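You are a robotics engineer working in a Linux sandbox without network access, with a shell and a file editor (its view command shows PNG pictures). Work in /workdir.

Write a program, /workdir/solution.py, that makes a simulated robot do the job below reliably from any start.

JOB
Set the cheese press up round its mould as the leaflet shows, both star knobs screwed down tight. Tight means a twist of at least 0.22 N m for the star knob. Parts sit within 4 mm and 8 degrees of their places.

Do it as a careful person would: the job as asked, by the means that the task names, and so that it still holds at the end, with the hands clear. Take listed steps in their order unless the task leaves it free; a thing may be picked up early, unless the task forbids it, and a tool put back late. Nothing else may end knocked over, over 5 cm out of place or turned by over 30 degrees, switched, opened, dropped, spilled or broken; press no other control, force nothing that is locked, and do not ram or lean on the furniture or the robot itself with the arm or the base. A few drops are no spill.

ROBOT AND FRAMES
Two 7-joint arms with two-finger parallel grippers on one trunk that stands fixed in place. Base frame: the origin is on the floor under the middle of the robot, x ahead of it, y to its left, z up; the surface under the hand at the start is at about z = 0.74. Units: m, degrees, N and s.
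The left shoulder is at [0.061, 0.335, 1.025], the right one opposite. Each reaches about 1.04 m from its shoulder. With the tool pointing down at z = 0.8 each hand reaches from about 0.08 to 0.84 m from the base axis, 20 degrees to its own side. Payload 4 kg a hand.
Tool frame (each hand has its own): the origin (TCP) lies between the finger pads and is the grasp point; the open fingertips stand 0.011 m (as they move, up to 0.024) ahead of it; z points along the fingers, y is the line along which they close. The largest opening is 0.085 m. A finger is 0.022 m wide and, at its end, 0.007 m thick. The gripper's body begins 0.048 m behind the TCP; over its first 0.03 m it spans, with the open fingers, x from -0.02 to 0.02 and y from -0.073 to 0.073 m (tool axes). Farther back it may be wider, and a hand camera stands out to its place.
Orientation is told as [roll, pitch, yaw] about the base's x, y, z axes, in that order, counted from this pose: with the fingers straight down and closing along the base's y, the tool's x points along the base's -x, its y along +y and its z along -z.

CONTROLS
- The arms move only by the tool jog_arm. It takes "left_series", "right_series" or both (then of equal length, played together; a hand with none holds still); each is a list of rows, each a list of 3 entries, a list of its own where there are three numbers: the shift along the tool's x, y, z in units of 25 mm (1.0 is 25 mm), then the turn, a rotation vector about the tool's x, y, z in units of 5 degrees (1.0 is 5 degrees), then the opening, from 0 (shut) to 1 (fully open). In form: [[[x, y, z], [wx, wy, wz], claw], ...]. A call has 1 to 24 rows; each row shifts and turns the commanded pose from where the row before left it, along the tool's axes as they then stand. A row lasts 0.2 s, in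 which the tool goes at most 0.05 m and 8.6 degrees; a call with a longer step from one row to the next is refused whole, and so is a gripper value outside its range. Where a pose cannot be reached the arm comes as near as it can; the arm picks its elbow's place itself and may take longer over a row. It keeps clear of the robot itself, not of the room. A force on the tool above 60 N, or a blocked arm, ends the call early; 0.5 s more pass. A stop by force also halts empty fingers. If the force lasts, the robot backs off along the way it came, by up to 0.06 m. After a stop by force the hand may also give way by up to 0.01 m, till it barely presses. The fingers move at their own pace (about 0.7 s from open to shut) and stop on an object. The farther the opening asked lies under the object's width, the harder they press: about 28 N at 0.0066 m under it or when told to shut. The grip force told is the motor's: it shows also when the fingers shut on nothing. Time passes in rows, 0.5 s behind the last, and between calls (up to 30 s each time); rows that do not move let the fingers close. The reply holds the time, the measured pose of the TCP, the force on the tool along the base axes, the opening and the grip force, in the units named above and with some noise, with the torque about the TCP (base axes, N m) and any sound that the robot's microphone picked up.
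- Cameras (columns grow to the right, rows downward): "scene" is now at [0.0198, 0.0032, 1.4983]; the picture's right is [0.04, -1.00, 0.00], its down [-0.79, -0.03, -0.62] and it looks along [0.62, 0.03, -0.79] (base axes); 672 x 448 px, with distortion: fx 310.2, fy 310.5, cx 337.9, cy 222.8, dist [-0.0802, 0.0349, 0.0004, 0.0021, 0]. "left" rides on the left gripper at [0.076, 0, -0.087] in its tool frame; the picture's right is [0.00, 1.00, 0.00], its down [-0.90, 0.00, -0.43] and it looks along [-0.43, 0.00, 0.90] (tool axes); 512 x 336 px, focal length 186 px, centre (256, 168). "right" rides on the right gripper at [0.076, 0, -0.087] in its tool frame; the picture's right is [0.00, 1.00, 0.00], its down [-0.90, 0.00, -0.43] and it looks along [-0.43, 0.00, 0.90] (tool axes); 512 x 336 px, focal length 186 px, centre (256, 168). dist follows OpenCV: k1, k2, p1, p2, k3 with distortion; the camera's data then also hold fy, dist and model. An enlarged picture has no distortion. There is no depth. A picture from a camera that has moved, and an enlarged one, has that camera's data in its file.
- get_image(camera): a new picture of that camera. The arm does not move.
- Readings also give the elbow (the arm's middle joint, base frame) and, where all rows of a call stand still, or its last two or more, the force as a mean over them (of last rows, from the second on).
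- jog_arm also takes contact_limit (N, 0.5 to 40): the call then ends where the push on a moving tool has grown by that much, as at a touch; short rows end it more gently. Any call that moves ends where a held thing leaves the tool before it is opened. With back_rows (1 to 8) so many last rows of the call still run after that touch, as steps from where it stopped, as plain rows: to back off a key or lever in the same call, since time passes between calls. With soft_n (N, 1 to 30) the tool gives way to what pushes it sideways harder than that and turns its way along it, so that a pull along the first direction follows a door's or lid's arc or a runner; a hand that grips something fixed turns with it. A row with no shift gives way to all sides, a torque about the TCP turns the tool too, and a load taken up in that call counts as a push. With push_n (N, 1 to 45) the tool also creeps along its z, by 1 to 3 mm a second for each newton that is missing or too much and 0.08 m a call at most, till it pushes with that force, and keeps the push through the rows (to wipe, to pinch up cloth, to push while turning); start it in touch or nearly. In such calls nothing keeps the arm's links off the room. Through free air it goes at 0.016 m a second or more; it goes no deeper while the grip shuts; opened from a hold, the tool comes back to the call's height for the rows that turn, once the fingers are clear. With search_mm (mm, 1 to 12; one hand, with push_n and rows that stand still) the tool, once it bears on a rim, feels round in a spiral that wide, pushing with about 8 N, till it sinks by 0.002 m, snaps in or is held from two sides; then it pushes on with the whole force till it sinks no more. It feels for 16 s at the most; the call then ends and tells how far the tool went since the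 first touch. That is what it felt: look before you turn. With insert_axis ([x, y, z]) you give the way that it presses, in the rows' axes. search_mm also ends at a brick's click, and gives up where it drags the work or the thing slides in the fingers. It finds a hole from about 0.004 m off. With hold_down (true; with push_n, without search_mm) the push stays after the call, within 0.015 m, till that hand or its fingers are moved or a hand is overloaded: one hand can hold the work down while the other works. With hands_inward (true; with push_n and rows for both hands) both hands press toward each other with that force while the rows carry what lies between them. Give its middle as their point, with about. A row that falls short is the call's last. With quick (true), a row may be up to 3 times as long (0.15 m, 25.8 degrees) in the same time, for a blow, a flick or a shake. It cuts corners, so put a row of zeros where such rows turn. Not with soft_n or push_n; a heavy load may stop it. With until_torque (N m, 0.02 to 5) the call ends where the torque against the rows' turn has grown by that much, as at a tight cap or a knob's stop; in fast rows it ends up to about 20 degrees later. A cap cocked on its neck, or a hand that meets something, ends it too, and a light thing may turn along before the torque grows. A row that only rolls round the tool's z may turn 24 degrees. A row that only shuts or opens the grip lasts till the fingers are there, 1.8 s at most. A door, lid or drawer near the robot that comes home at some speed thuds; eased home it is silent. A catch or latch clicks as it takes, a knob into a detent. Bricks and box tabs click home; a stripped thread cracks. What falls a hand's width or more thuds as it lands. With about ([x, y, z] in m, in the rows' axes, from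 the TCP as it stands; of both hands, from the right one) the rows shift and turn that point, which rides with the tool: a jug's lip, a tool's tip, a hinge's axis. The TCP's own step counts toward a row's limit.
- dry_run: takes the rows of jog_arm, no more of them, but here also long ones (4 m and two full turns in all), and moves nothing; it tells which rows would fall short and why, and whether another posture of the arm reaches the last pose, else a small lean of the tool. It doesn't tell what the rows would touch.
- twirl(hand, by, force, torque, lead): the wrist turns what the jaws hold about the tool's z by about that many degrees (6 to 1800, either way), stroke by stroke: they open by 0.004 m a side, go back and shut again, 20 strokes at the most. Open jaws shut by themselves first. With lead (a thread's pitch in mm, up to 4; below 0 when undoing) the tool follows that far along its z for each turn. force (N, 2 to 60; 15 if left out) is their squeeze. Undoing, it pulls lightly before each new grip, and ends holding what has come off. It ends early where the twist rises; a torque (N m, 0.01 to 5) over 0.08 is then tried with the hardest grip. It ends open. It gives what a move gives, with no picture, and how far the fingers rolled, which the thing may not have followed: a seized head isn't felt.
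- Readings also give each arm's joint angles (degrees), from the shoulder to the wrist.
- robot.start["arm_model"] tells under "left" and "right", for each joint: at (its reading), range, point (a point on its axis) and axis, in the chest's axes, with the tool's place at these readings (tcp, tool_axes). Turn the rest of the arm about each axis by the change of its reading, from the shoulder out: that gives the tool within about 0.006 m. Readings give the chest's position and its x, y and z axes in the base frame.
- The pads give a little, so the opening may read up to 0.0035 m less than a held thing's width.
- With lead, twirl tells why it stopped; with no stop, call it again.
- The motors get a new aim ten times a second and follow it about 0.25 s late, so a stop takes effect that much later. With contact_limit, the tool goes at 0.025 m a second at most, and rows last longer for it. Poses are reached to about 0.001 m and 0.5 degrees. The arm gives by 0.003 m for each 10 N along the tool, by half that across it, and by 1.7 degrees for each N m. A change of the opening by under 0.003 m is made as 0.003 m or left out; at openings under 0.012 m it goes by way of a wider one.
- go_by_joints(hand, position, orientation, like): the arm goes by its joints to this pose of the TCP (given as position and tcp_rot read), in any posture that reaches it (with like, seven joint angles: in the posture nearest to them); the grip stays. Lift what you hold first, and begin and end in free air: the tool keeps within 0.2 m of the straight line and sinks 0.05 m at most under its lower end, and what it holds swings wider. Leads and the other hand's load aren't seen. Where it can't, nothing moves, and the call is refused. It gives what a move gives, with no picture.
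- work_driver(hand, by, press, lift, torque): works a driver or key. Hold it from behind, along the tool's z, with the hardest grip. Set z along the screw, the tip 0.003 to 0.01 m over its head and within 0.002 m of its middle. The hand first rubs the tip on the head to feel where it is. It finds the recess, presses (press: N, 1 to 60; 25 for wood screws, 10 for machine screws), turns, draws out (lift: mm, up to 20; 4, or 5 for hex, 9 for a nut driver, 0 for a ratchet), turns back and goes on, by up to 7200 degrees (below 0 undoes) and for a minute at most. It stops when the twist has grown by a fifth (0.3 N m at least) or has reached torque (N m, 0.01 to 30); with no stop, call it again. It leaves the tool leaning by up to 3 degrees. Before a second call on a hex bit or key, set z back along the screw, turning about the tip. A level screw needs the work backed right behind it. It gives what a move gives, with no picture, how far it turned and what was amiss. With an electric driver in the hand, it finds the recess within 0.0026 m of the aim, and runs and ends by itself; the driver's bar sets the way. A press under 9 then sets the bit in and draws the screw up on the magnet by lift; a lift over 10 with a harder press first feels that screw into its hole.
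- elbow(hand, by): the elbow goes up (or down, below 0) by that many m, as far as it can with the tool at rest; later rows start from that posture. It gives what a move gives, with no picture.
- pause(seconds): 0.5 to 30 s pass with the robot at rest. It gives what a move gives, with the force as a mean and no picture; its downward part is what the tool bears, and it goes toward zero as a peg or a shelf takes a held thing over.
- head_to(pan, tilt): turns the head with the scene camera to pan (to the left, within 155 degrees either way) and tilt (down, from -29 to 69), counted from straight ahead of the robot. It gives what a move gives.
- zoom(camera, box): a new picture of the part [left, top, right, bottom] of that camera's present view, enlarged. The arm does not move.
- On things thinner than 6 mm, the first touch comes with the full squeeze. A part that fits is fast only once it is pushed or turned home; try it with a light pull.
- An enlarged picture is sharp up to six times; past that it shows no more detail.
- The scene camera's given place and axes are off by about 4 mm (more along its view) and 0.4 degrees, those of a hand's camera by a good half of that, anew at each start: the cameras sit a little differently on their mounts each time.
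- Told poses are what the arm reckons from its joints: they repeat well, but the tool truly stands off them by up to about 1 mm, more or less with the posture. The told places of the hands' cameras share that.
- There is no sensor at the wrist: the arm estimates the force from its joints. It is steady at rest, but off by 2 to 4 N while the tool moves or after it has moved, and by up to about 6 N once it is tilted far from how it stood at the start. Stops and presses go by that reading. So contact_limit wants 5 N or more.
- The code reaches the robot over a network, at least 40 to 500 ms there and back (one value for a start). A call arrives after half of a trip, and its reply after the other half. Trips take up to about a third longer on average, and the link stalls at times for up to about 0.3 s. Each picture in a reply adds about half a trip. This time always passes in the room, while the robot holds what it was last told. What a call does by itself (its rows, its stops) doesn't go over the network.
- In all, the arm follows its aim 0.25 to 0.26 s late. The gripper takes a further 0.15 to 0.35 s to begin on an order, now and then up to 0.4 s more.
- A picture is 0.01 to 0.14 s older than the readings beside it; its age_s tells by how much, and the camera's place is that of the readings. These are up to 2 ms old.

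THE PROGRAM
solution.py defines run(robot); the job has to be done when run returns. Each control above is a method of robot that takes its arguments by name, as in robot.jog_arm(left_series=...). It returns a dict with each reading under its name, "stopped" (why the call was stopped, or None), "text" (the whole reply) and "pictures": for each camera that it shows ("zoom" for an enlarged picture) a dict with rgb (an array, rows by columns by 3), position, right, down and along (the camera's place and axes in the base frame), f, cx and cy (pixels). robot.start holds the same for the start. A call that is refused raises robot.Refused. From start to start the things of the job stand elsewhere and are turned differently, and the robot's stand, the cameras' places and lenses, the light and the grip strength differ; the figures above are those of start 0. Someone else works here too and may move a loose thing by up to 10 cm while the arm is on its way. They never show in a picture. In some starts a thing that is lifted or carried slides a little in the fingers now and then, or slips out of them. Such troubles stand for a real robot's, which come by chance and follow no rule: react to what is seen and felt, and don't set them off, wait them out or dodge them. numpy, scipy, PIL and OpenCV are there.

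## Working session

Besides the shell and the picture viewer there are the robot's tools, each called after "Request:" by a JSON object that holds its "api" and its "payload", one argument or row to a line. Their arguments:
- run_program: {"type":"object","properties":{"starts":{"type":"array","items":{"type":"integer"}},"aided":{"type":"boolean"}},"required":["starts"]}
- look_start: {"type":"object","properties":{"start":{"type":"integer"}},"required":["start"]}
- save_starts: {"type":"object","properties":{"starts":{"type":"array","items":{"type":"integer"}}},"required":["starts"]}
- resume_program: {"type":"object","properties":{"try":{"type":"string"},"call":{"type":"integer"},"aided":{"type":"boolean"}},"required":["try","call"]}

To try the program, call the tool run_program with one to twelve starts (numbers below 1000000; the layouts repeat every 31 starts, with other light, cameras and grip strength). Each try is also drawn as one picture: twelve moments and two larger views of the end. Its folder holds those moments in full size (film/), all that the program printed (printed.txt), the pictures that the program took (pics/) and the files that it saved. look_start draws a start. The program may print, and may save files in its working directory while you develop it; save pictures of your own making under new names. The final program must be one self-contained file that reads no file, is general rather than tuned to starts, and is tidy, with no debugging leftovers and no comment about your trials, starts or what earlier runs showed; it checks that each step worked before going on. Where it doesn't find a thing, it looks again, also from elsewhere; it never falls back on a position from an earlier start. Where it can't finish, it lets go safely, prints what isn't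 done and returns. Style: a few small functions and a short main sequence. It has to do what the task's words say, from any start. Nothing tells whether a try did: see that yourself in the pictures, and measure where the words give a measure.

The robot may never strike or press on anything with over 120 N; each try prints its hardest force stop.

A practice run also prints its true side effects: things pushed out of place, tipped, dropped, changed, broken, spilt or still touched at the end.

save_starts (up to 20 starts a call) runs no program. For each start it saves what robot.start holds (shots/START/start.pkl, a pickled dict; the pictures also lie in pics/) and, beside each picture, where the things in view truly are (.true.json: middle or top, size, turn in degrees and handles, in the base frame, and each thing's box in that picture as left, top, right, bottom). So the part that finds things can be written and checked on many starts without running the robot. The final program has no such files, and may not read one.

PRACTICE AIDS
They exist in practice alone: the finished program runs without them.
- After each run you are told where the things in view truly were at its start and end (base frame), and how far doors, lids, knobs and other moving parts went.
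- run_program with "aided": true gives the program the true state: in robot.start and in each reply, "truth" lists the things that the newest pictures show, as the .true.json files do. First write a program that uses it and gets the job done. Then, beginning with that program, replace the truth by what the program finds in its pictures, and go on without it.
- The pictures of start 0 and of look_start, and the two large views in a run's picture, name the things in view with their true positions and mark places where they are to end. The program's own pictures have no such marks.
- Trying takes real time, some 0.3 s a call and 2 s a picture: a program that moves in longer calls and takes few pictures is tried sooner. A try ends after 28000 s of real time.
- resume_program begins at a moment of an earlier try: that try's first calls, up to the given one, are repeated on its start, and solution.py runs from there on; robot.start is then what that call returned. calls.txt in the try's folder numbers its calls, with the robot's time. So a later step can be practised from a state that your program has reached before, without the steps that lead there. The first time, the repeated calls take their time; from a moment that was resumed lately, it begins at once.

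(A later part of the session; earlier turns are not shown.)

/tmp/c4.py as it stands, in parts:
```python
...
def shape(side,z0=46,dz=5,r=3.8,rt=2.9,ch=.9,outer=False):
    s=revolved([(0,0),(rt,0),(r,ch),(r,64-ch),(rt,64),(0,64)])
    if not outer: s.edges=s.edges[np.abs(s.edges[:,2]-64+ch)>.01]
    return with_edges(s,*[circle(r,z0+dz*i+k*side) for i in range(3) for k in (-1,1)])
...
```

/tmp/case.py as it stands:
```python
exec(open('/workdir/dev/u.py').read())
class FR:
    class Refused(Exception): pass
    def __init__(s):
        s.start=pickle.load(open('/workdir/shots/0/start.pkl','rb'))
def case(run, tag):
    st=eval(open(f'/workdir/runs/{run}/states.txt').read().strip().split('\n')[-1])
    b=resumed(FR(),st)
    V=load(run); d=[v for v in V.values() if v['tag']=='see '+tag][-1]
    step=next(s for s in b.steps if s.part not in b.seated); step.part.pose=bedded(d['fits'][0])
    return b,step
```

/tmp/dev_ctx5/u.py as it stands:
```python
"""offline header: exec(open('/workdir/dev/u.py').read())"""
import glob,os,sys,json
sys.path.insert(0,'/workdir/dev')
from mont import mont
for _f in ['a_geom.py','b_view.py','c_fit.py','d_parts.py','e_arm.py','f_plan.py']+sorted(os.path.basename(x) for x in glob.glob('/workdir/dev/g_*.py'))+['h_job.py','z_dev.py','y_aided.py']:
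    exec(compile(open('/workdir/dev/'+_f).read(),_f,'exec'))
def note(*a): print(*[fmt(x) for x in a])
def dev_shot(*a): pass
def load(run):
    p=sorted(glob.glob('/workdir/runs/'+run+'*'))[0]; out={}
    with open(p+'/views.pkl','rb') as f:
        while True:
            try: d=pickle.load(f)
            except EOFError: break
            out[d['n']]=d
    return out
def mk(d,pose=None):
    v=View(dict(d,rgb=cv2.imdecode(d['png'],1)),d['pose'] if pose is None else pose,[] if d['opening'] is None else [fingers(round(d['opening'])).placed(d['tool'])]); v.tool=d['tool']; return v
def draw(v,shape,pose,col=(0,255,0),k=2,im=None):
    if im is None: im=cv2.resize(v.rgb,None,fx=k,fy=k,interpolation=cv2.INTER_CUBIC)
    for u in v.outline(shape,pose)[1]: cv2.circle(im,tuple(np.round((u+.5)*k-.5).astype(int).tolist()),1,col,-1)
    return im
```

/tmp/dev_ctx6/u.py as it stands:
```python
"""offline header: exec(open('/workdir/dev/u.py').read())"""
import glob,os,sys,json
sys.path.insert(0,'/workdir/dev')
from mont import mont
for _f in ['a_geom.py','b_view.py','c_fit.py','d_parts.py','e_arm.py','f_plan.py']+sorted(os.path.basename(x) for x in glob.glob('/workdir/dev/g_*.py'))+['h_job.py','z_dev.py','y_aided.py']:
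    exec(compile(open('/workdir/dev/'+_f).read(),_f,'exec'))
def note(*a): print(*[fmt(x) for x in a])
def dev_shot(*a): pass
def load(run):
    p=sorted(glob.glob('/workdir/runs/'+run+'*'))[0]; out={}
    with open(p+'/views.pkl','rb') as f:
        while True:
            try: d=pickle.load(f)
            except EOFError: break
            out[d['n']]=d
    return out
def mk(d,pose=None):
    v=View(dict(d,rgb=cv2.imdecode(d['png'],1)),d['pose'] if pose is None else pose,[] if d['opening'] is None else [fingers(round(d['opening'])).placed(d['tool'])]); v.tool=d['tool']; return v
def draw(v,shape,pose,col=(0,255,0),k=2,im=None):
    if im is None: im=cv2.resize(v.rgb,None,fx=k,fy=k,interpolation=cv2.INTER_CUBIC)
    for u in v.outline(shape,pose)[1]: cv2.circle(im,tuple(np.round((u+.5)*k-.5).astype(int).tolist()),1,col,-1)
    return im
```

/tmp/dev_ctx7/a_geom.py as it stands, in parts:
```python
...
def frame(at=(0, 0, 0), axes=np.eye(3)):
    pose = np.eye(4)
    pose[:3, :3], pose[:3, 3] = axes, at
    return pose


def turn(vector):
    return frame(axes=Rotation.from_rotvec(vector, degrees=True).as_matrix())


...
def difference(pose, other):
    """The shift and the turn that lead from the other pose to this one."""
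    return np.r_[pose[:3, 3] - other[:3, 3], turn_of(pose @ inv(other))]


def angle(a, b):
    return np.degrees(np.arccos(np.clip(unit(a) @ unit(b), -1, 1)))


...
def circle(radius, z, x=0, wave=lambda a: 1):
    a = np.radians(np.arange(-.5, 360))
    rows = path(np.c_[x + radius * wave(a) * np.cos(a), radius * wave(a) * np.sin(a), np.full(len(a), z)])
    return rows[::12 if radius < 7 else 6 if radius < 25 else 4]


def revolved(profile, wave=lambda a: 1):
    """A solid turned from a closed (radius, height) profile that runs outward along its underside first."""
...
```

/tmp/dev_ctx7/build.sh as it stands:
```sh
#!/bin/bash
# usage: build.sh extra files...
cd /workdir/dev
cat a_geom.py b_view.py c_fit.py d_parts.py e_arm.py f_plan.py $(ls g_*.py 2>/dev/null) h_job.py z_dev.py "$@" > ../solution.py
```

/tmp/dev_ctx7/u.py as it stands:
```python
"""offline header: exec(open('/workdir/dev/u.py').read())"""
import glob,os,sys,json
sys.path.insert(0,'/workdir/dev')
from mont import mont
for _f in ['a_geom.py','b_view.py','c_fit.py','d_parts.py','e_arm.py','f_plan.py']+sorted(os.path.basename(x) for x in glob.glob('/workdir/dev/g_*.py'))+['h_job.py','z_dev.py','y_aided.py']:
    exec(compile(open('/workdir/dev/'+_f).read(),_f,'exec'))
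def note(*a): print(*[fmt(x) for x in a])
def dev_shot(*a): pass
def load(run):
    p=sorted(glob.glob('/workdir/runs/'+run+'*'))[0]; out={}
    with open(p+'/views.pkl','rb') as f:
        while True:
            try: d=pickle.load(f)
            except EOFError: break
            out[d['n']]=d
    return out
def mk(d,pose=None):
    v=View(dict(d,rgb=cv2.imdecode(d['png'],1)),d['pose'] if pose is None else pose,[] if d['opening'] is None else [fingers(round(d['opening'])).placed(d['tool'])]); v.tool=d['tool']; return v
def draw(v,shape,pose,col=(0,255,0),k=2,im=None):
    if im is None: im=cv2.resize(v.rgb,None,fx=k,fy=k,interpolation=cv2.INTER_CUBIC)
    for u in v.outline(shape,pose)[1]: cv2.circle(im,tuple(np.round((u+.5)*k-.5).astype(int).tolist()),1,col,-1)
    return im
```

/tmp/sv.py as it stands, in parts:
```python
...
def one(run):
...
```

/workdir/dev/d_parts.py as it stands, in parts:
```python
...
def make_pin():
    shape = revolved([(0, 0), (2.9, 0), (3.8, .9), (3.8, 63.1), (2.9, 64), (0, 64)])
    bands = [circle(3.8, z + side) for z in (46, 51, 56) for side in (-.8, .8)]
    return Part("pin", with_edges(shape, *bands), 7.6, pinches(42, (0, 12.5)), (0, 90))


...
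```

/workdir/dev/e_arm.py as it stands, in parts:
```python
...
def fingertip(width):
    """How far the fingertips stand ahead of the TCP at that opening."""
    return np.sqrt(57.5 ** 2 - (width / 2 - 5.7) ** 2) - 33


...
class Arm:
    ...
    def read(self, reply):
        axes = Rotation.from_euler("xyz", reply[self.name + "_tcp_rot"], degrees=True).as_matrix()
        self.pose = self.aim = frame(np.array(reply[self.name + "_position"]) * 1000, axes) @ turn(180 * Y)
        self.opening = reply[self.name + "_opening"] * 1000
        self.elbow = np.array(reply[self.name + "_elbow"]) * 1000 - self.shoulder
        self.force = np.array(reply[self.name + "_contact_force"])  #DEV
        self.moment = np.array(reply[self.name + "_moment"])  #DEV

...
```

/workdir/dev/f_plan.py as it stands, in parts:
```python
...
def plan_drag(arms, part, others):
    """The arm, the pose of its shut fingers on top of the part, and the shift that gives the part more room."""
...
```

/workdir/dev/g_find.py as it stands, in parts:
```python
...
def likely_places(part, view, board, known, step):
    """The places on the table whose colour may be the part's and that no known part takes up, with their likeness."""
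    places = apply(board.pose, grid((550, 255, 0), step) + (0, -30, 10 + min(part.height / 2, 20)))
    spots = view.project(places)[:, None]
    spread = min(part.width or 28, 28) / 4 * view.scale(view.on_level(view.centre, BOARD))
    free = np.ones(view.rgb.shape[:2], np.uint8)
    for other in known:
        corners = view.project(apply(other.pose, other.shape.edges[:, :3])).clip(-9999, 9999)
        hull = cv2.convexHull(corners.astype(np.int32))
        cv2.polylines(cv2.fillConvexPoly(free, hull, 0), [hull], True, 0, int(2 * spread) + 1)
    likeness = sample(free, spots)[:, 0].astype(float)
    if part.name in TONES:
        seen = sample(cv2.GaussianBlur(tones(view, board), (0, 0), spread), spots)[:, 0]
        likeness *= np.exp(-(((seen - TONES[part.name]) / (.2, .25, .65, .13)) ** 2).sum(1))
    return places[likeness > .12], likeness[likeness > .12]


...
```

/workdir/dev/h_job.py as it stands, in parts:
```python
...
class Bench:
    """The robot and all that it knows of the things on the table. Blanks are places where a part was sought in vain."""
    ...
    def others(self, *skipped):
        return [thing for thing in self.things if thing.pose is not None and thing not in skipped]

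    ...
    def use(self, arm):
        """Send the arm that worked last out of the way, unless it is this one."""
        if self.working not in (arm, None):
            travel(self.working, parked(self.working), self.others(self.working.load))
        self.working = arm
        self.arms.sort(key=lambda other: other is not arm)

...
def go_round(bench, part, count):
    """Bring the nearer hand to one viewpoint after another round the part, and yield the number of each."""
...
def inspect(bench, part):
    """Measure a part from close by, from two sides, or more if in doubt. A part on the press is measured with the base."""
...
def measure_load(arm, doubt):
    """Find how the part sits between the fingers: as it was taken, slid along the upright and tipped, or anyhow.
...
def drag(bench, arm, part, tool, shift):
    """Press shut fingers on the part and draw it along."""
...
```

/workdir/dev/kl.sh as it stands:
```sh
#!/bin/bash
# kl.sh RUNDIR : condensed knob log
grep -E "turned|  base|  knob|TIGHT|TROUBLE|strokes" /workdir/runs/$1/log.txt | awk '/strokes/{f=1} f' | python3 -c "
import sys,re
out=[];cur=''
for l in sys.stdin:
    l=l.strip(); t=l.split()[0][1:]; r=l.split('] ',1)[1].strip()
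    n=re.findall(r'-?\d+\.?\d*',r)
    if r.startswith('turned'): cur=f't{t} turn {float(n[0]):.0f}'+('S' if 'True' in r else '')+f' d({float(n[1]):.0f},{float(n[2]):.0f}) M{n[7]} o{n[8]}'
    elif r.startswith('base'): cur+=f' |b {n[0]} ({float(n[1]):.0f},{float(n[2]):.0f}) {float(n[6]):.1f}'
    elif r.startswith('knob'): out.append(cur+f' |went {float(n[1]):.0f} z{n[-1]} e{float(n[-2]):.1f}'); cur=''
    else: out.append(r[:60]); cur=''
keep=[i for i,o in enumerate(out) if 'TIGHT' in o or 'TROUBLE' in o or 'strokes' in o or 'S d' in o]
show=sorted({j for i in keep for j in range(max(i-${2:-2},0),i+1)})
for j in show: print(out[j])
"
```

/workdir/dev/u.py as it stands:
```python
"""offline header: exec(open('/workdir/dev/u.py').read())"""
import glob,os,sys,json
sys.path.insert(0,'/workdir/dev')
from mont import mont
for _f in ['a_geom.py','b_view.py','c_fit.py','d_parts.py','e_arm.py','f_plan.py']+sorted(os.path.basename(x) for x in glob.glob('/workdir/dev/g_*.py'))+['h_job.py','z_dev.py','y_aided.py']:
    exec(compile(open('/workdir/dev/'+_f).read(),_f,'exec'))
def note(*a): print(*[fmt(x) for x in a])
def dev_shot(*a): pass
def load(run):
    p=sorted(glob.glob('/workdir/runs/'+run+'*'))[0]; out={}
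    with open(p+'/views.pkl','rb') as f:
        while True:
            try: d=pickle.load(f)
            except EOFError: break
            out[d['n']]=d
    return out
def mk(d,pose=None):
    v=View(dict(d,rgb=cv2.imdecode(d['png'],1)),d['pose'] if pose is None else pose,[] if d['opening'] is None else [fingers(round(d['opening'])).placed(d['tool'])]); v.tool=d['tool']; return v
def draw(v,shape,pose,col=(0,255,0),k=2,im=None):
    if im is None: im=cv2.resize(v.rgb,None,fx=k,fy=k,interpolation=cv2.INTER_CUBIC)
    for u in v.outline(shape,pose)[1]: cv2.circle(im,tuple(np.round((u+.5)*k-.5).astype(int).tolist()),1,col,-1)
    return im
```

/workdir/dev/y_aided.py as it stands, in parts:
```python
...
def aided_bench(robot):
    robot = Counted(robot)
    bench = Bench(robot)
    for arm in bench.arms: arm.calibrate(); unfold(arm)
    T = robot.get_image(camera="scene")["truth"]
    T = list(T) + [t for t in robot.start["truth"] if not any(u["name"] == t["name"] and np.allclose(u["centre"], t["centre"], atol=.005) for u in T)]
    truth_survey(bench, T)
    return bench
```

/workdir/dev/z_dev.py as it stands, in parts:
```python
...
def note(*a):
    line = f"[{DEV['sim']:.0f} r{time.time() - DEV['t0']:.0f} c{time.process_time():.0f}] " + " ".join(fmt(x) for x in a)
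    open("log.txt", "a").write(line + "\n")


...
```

```bash
cd /workdir/dev; python3 - <<'E'
s=open('d_parts.py').read()
s=s.replace('''    shape = revolved([(0, 0), (2.9, 0), (3.8, .9), (3.8, 63.1), (2.9, 64), (0, 64)])
    bands = [circle(3.8, z + side) for z in (46, 51, 56) for side in (-.8, .8)]
''','''    shape = revolved([(0, 0), (3, 0), (3.8, .9), (3.8, 63.1), (3, 64), (0, 64)])
    shape.edges = shape.edges[np.abs(shape.edges[:, 2] - 63.1) > .01]
    bands = [circle(3.8, z + side) for z in (46, 51, 56) for side in (-.6, .6)]
''')
open('d_parts.py','w').write(s)
E
cat > /tmp/c2.py <<'E'
exec(open('/tmp/case.py').read())
def dev_hold(*a): pass
for run,hold in pickle.load(open('/tmp/pinholds.pkl','rb')):
    V=load(run); d=[v for v in V.values() if v['tag']=='held pin'][0]; v=mk(d)
    for slide,tip in ((0,0),(8,0),(0,8),(5,-6)):
        b=Bench(FR()); arm=b.arms[0]; pin=make_pin()
        pinch=frame((fingertip(7.6)-7)*Z)
        arm.load,arm.hold,arm.pose=pin,pinch@turn(-tip*Y)@inv(pinch)@hold@frame(slide*Z),v.tool; arm.look=lambda *a:v
        out=[]; note=lambda *a: out.extend([a[2],[x[0] for x in a[3]]])
        try: measure_load(arm,False)
        except Trouble: out.append('TROUBLE')
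        print(run[9:],round(angle(hold[:3,2],-Z)),(slide,tip),out,difference(arm.hold,hold)[[0,2,4]].round(1))
E
OMP_NUM_THREADS=1 python3 /tmp/c2.py
```

```text
104 22 (0, 0) ['SLID', [0.57, 0.74, 0.77]] [-11.5  -5.8 -14.2]
104 22 (8, 0) ['SLID', [0.6, 0.82, 0.79]] [ -7.6  -9.6 -13.8]
104 22 (0, 8) ['SLID', [0.4, 0.62, 0.61]] [ -9.2  -7.4 -12.4]
104 22 (5, -6) ['SLID', [0.36, 0.59, 0.59]] [ -6.5 -11.2 -12.4]
97 22 (0, 0) ['SLID', [0.41, 0.72, 0.67]] [-10.5 -14.2 -16.7]
97 22 (8, 0) ['steady', [0.42, 0.38, 0.6]] [ 4.9 -5.9 -0.1]
97 22 (0, 8) ['ANY', [0.37, 0.38, 0.63]] [-2.6  6.5 -8.4]
97 22 (5, -6) ['ANY', [0.31, 0.38, 0.58]] [ 1.5 -0.5 -8.2]
93 12 (0, 0) ['steady', [0.43, 0.48, 0.42]] [-0.  -0.1  0.2]
93 12 (8, 0) ['SLID', [0.35, 0.47, 0.42]] [-6.7 -2.1 -9.4]
93 12 (0, 8) ['SLID', [0.41, 0.71, 0.56]] [-17.6 -12.8 -23. ]
93 12 (5, -6) ['SLID', [0.27, 0.42, 0.43]] [-3.7 -2.1 -5.1]
103 0 (0, 0) ['steady', [0.55, 0.54, 0.54]] [ 0.5  0.4 -0.1]
103 0 (8, 0) ['SLID', [0.36, 0.52, 0.51]] [0.1 1.3 0.2]
103 0 (0, 8) ['SLID', [0.38, 0.54, 0.54]] [0.1 1.2 0.2]
103 0 (5, -6) ['SLID', [0.38, 0.54, 0.55]] [0.1 1.2 0.2]
96 0 (0, 0) ['steady', [0.65, 0.67, 0.67]] [ 0.1 -0.2  0.5]
96 0 (8, 0) ['SLID', [0.47, 0.66, 0.66]] [ 0.3 -0.5  0.5]
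96 0 (0, 8) ['SLID', [0.43, 0.67, 0.67]] [ 0.4 -0.6  0.5]
96 0 (5, -6) ['SLID', [0.4, 0.66, 0.65]] [ 0.4 -0.5  0.5]
95 0 (0, 0) ['steady', [0.64, 0.65, 0.64]] [-0.9 -1.   0.4]
95 0 (8, 0) ['SLID', [0.45, 0.65, 0.65]] [-0.1 -2.7 -0.2]
95 0 (0, 8) ['SLID', [0.44, 0.64, 0.64]] [-0.2 -2.6 -0.2]
95 0 (5, -6) ['SLID', [0.43, 0.64, 0.64]] [-0.1 -2.7 -0.2]
99 12 (0, 0) ['steady', [0.44, 0.47, 0.5]] [-0.1 -0.3  0.4]
99 12 (8, 0) ['SLID', [0.36, 0.47, 0.46]] [ -8.1  -5.  -12. ]
99 12 (0, 8) ['SLID', [0.41, 0.52, 0.59]] [-16.1  -9.  -20.3]
99 12 (5, -6) ['SLID', [0.27, 0.46, 0.51]] [ -7.5 -10.8 -12. ]
101 12 (0, 0) ['steady', [0.51, 0.52, 0.51]] [-0.2 -0.3  0.4]
101 12 (8, 0) ['SLID', [0.39, 0.48, 0.56]] [ 0.6 -1.6  0.3]
101 12 (0, 8) ['SLID', [0.37, 0.74, 0.57]] [-18.2  -5.8 -21.9]
101 12 (5, -6) ['SLID', [0.34, 0.42, 0.5]] [-0.3 -3.  -1.2]
```

```bash
cd /workdir; pkill -f sv.py; export OMP_NUM_THREADS=1; cat > /tmp/prof.py <<'E'
exec(open('/tmp/sv.py').read().split("if __name__")[0])
import cProfile,pstats
cProfile.run("print(one('016_start6'))",'/tmp/p.out')
pstats.Stats('/tmp/p.out').sort_stats('tottime').print_stats(8)
E
python3 /tmp/prof.py | cut -c1-150 | grep -v "^$" | head -22; timeout 500 python3 /tmp/sv.py > /tmp/sv.out 2>&1;  cat /tmp/sv.out | cut -c1-140 | grep -B1 "^   " | grep -v "^--"; grep -c off /tmp/sv.out
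```

```text
016_start6 off [-5.2 -2.1] t 41
   spring cup err [-1.  2. -0.] dyaw 0 tilt 35/37 score 0.73 margin 0.01 at [0.439, 0.166, 0.752]
   spring cup err [-79.  81.   2.] dyaw 0 tilt 90/35 score 0.72 margin 0.00 at [0.439, -0.272, 0.752]
Sat Jan  2 02:30:30 2027    /tmp/p.out
         8031605 function calls (7924504 primitive calls) in 40.470 seconds
   Ordered by: internal time
   List reduced from 412 to 8 due to restriction <8>
   ncalls  tottime  percall  cumtime  percall filename:lineno(function)
    27686    7.828    0.000    9.447    0.000 b_view.py:34(project)
    41574    4.757    0.000    4.757    0.000 {remap}
    16795    3.851    0.000    4.518    0.000 a_geom.py:109(distance)
   159762    3.783    0.000    3.783    0.000 {method 'reduce' of 'numpy.ufunc' objects}
     7650    2.812    0.000   14.647    0.002 b_view.py:50(outline)
      176    2.446    0.014   23.007    0.131 c_fit.py:53(matches)
      205    1.262    0.006    1.262    0.006 {GaussianBlur}
   119631    1.188    0.000    1.212    0.000 a_geom.py:36(apply)
016_start1 off [ 3.6 -0.4] t 41
   spring cup err [-5. -2.  7.] dyaw 0 tilt 94/0 score 1.11 margin 0.50 at [0.611, 0.341, 0.755]
016_start3 off [-2.6  6.7] t 39
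   mould err [-11.   1.   9.] dyaw 0 tilt 3/0 score 1.12 margin 0.37 at [0.722, -0.245, 0.765]
016_start6 off [-5.2 -2.1] t 37
   spring cup err [-1.  2. -0.] dyaw 0 tilt 35/37 score 0.73 margin 0.01 at [0.439, 0.166, 0.752]
   spring cup err [-79.  81.   2.] dyaw 0 tilt 90/35 score 0.72 margin 0.00 at [0.439, -0.272, 0.752]
026_start42 off [-5.4  1.8] t 39
   dark bar err [-2.  0. -1.] dyaw 1 tilt 1/0 score 1.07 margin 0.11 at [0.51, 0.121, 0.746]
   pin err [10. -2. -0.] dyaw 0 tilt 2/0 score 0.78 margin 0.06 at [0.69, -0.1, 0.782]
027_start63 off [1.8 2.6] t 38
   knob err [-2. -0.  0.] dyaw 0 tilt 2/0 score 0.74 margin 0.08 at [0.459, -0.311, 0.759]
027_start66 off [-5.2  1.4] t 38
   pin err [ 1. -1. -0.] dyaw 0 tilt 3/0 score 0.89 margin 0.11 at [0.633, -0.136, 0.782]
027_start67 off [-6.  -1.8] t 38
   pin err [ 6. -1. -0.] dyaw 0 tilt 2/0 score 0.84 margin 0.09 at [0.69, -0.121, 0.782]
   knob err [-11.   4.   8.] dyaw 0 tilt 10/12 score 0.93 margin 0.46 at [0.688, -0.331, 0.751]
24
```

```bash
cd /workdir/dev; sed -i 's/grid((550, 255, 0), step) + (0, -30, 10/grid((550, 242, 0), step) + (0, -42, 10/' g_find.py; sed -i 's/for arm in bench.arms: arm.calibrate(); unfold(arm)/for arm in bench.arms: unfold(arm, 0)/' y_aided.py
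cat > x7.py <<'E'


def run(robot):
    bench = aided_bench(robot)
    part = bench.steps[-3].part
    for i in range(3):
        for _ in go_round(bench, bench.base, 2): pass
        bench.use(None)
    inspect(bench, part)
    for i in range(2):
        arm, tool, shift = plan_drag(bench.arms, part, bench.others(part))
        before = part.pose
        drag(bench, arm, part, tool, shift)
        inspect(bench, part)
        note("moved", shift, difference(part.pose, before))
E
./build.sh y_aided.py x7.py; python3 undef.py
```

```text
unused {'run', 'dev_truth', 'resumed'}
```

Request:
{"api": "run_program", "payload": {
  "starts": [99,104],
  "aided": true
}}

```text
start 99: the program ran to its end; ended at 181 s after 56 calls; force stops 0; side effects: none; picture: runs/030_start99/film.png
truly, at the start (base frame, m): cheese press base middle [0.687, -0.048, 0.834], turned 87.0 degrees; whey tray middle [0.67, 0.125, 0.76], turned -90.0 degrees; filled cheese mould middle [0.761, -0.366, 0.772], turned 165.0 degrees; blue follower disc middle [0.514, -0.447, 0.766], turned 61.0 degrees; pusher block middle [0.788, 0.196, 0.757], turned -41.0 degrees; pale pressure bar middle [0.533, -0.06, 0.765], turned -90.0 degrees; red gauge pin middle [0.59, -0.25, 0.782], turned -90.0 degrees; spring cup middle [0.439, 0.167, 0.752], turned 102.0 degrees; steel spring middle [0.57, 0.137, 0.765], turned -111.0 degrees; spring cup middle [0.439, -0.271, 0.752], turned -129.0 degrees; steel spring middle [0.601, -0.315, 0.765], turned 18.0 degrees; dark top bar middle [0.423, -0.001, 0.746], turned -89.0 degrees; star knob middle [0.492, 0.2, 0.759], turned 22.0 degrees; star knob middle [0.68, -0.297, 0.759], turned 87.0 degrees; grey parts board middle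 [0.595, -0.06, 0.752], turned -90.0 degrees
truly, at the end (base frame, m): cheese press base middle [0.687, -0.048, 0.834], turned 87.0 degrees; whey tray middle [0.67, 0.125, 0.76], turned -90.0 degrees; filled cheese mould middle [0.761, -0.366, 0.772], turned 165.0 degrees; blue follower disc middle [0.514, -0.447, 0.766], turned 61.0 degrees; pusher block middle [0.788, 0.196, 0.757], turned -41.0 degrees; pale pressure bar middle [0.533, -0.06, 0.765], turned -90.0 degrees; red gauge pin middle [0.59, -0.25, 0.782], turned -90.0 degrees; spring cup middle [0.439, 0.167, 0.752], turned 102.0 degrees; steel spring middle [0.57, 0.137, 0.765], turned -111.0 degrees; spring cup middle [0.439, -0.271, 0.752], turned -129.0 degrees; steel spring middle [0.601, -0.315, 0.765], turned 18.0 degrees; dark top bar middle [0.407, 0.029, 0.746], turned -91.0 degrees; star knob middle [0.492, 0.2, 0.759], turned 22.0 degrees; star knob middle [0.68, -0.297, 0.759], turned 87.0 degrees; grey parts board middle [0.595, -0.06, 0.752], turned -90.0 degrees

start 104: the program ran to its end; ended at 135 s after 55 calls; force stops 0; side effects: none; picture: runs/030_start104/film.png
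truly, at the start (base frame, m): cheese press base middle [0.735, 0.09, 0.834], turned -90.0 degrees; whey tray middle [0.77, 0.275, 0.76], turned -90.0 degrees; filled cheese mould middle [0.804, -0.11, 0.775], turned -67.0 degrees; blue follower disc middle [0.601, -0.219, 0.766], turned 23.0 degrees; pusher block middle [0.879, 0.389, 0.757], turned 39.0 degrees; pale pressure bar middle [0.633, 0.09, 0.765], turned -90.0 degrees; red gauge pin middle [0.69, -0.1, 0.782], turned -90.0 degrees; spring cup middle [0.537, 0.285, 0.751], turned 142.0 degrees; steel spring middle [0.663, 0.275, 0.765], turned 71.0 degrees; spring cup middle [0.537, -0.14, 0.751], turned -51.0 degrees; steel spring middle [0.583, -0.142, 0.765], turned -137.0 degrees; dark top bar middle [0.51, 0.121, 0.746], turned -86.0 degrees; star knob middle [0.691, 0.45, 0.759], turned 14.0 degrees; star knob middle [0.757, -0.298, 0.759], turned -48.0 degrees; grey parts board middle [0.695, 0.09, 0.752], turned -90.0 degrees
truly, at the end (base frame, m): cheese press base middle [0.735, 0.09, 0.834], turned -90.0 degrees; whey tray middle [0.77, 0.275, 0.76], turned -90.0 degrees; filled cheese mould middle [0.804, -0.11, 0.775], turned -67.0 degrees; blue follower disc middle [0.601, -0.219, 0.766], turned 23.0 degrees; pusher block middle [0.879, 0.389, 0.757], turned 39.0 degrees; pale pressure bar middle [0.633, 0.09, 0.765], turned -90.0 degrees; red gauge pin middle [0.69, -0.1, 0.782], turned -90.0 degrees; spring cup middle [0.537, 0.285, 0.751], turned 142.0 degrees; steel spring middle [0.663, 0.275, 0.765], turned 71.0 degrees; spring cup middle [0.537, -0.14, 0.751], turned -51.0 degrees; steel spring middle [0.583, -0.142, 0.765], turned -137.0 degrees; dark top bar middle [0.502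, 0.159, 0.746], turned -85.0 degrees; star knob middle [0.691, 0.45, 0.759], turned 14.0 degrees; star knob middle [0.757, -0.298, 0.759], turned -48.0 degrees; grey parts board middle [0.695, 0.09, 0.752], turned -90.0 degrees
```

```bash
cd /workdir; ls runs | tail -20; wc -l dev/[a-h]_*.py dev/z_dev.py dev/y_aided.py; cat dev/build.sh
```

```text
027_start69
027_start70
027_start71
027_start72
027_start73
028_start100
028_start101
028_start102
028_start103
028_start104
028_start93
028_start94
028_start95
028_start96
028_start97
028_start98
028_start99
029_start93
030_start104
030_start99
  152 dev/a_geom.py
  104 dev/b_view.py
   98 dev/c_fit.py
  142 dev/d_parts.py
  194 dev/e_arm.py
  192 dev/f_plan.py
  131 dev/g_find.py
  614 dev/h_job.py
   50 dev/z_dev.py
   70 dev/y_aided.py
 1747 total
#!/bin/bash
# usage: build.sh extra files...
cd /workdir/dev
cat a_geom.py b_view.py c_fit.py d_parts.py e_arm.py f_plan.py $(ls g_*.py 2>/dev/null) h_job.py z_dev.py "$@" > ../solution.py
```

```bash
cd /workdir; for s in 99 104; do echo == $s; cat runs/030_start$s/log.txt | cut -c1-220 | head -70; done
```

```text
== 99
[0 r2 c1] calibrated left 0.92 [-2.2  -2.07 -1.78  0.05 -0.08 -0.12]
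[9 r9 c1] calibrated right 0.90 [-3.29 -2.74  3.18 -0.22  0.   -0.02]
[40 r29 c2]   elbow right 29.39 14.58 [-0.1 -0.5  0.4  0.   0.  -0. ]
[40 r29 c2]     resync [-1.51  0.41 -1.17 -0.25 -0.01  0.02]
[70 r52 c2]   elbow right 20.73 14.02 [ 0.1  0.5  0.4 -0.  -0.   0.1]
[78 r57 c2]     resync [-1.6   1.1   1.1   0.04 -0.14 -0.1 ]
[95 r70 c3]   elbow right 24.19 11.83 [ 0.    0.    0.5   0.05 -0.09  0.  ]
[115 r90 c7]   ends [(1, 0.64, 181)]
[115 r90 c7] inspect dark bar 0.64 2 [422.53  -1.42 739.87] 1.42 [-0.62 -0.42 -0.14]
[128 r98 c7]     resync [ 1.4  -0.9  -0.5   0.17 -0.1   0.1 ]
[139 r107 c7]   elbow left 18.40 10.23 [ 0.  -0.1  0.2 -0.  -0.   0. ]
[146 r114 c7]     OFF left [ 1.91 -2.67 -2.76 -0.4  -0.55 -0.19] [ 35.   43.  -12.3 101.   14.2  36.9 -55.2] []
[146 r114 c7] dragged [-17.23   8.22  -1.72  -0.4   -0.6   -0.2 ] [ 0.1 -1.1 13.5]
[148 r117 c7]     OFF left [-1.2   1.93 -6.8   0.2   0.6   0.4 ] [ 33.8  38.6 -13.7  99.3  12.2  43.4 -53.7] []
[157 r124 c7]   elbow left 23.40 10.63 [ 0.    0.    0.1  -0.02  0.1   0.1 ]
[157 r128 c10]   ends [(1, 0.74, 186)]
[157 r128 c10] inspect dark bar 0.74 2 [406.69   8.48 739.65] 0.72 [-2.51  2.28 -0.35]
[157 r128 c10] moved [-19.05  11.     0.  ] [-15.83   9.91   0.     0.     0.    -2.11]
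[171 r141 c11]     OFF left [ 1.22 -4.19 -2.55 -0.58 -0.15 -0.35] [ 43.3  41.2   3.9 103.4  -5.2  35.2 -35.8] []
[171 r141 c11] dragged [ 1.11 17.72 -1.52 -0.6  -0.1  -0.4 ] [ 1.3 -2.7 11.9]
[174 r144 c11]     OFF left [-1.1   3.14 -5.9   0.6  -0.    0.  ] [ 44.1  36.2   4.9 102.1  -4.2  41.7 -36.6] []
[180 r155 c15]   ends [(1, 0.76, 195)]
[180 r155 c15] inspect dark bar 0.76 2 [407.47  29.93 739.74] 0.80 [ 0.73  6.12 -0.26]
[180 r155 c15] moved [ 0. 22.  0.] [ 0.77 21.45  0.    0.    0.    0.19]
== 104
[0 r2 c1] calibrated left 0.87 [ 3.49 -0.76 -1.   -0.11 -0.07 -0.07]
[5 r6 c1] calibrated right 0.89 [ 1.74 -0.46  0.22 -0.03  0.08  0.16]
[20 r18 c2]   elbow left 29.77 16.95 [ 0.1 -0.1  0.4  0.   0.   0. ]
[20 r18 c2]     resync [-1.16 -0.77 -1.07  0.16 -0.05 -0.17]
[23 r19 c2]   elbow left 17.06 14.74 [ 0.1 -0.1  0.1  0.   0.   0. ]
[36 r28 c2]     resync [-1.5  -0.7  -1.   -0.19  0.12 -0.1 ]
[44 r35 c2]     resync [ 1.24  1.23  0.53  0.24 -0.16  0.24]
[52 r41 c2]   elbow left 19.22 15.25 [ 0.   0.1  0.2 -0.  -0.  -0. ]
[59 r46 c2]     resync [ 0.3   0.8   1.4   0.05 -0.09 -0.  ]
[67 r51 c2]     resync [-0.56 -1.07 -1.47  0.16 -0.05 -0.07]
[75 r57 c3]   elbow left 21.93 15.41 [-0.3  -0.2   0.5   0.05  0.09  0.4 ]
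[82 r63 c3]     resync [ 1.6  0.4  0.5  0.  -0.  -0.2]
[94 r75 c6]   ends [(2, 0.78, 240)]
[94 r75 c7] inspect dark bar 0.78 2 [508.87 121.83 739.17] 1.91 [-1.32  0.8  -0.84]
[105 r86 c7]     OFF left [ 4.74 -3.21 -3.05 -0.5  -0.78 -0.1 ] [ 30.1  42.9  10.6  99.9 -12.2  37.4 -12.6] []
[105 r86 c7] dragged [-6.27 15.97 -2.02 -0.5  -0.8  -0.1 ] [ 2.6 -5.1 10.1]
[108 r89 c7]     OFF left [-3.1   3.58 -6.9   0.5   0.5   0.  ] [ 30.9  38.3  11.9  98.6 -10.5  43.9 -13.9] []
[113 r99 c11]   ends [(1, 0.77, 195)]
[113 r99 c11] inspect dark bar 0.77 2 [500.01 140.34 739.34] 0.78 [-1.24  5.2  -0.66]
[113 r99 c11] moved [-11.    19.05   0.  ] [-8.86 18.51  0.    0.    0.    0.28]
[126 r111 c11]     OFF left [ 1.51 -3.95 -3.3  -0.32 -0.33 -0.1 ] [ 28.2  42.5  11.1 101.2 -12.8  37.3  -9.6] []
[126 r111 c11] dragged [ 1.49 18.06 -2.22 -0.3  -0.3  -0.1 ] [ 0.6 -6.7 11.2]
[129 r113 c11]     OFF left [-1.    2.87 -5.1   0.4   0.5   0.1 ] [ 29.1  37.8  12.6  99.4 -11.   44.2 -11. ] []
[134 r122 c14]   ends [(1, 0.78, 185)]
[134 r122 c14] inspect dark bar 0.78 2 [501.35 159.79 739.46] 0.63 [ 1.34  4.11 -0.54]
[134 r122 c14] moved [ 0. 22.  0.] [ 1.34 19.45  0.    0.    0.    0.49]
```

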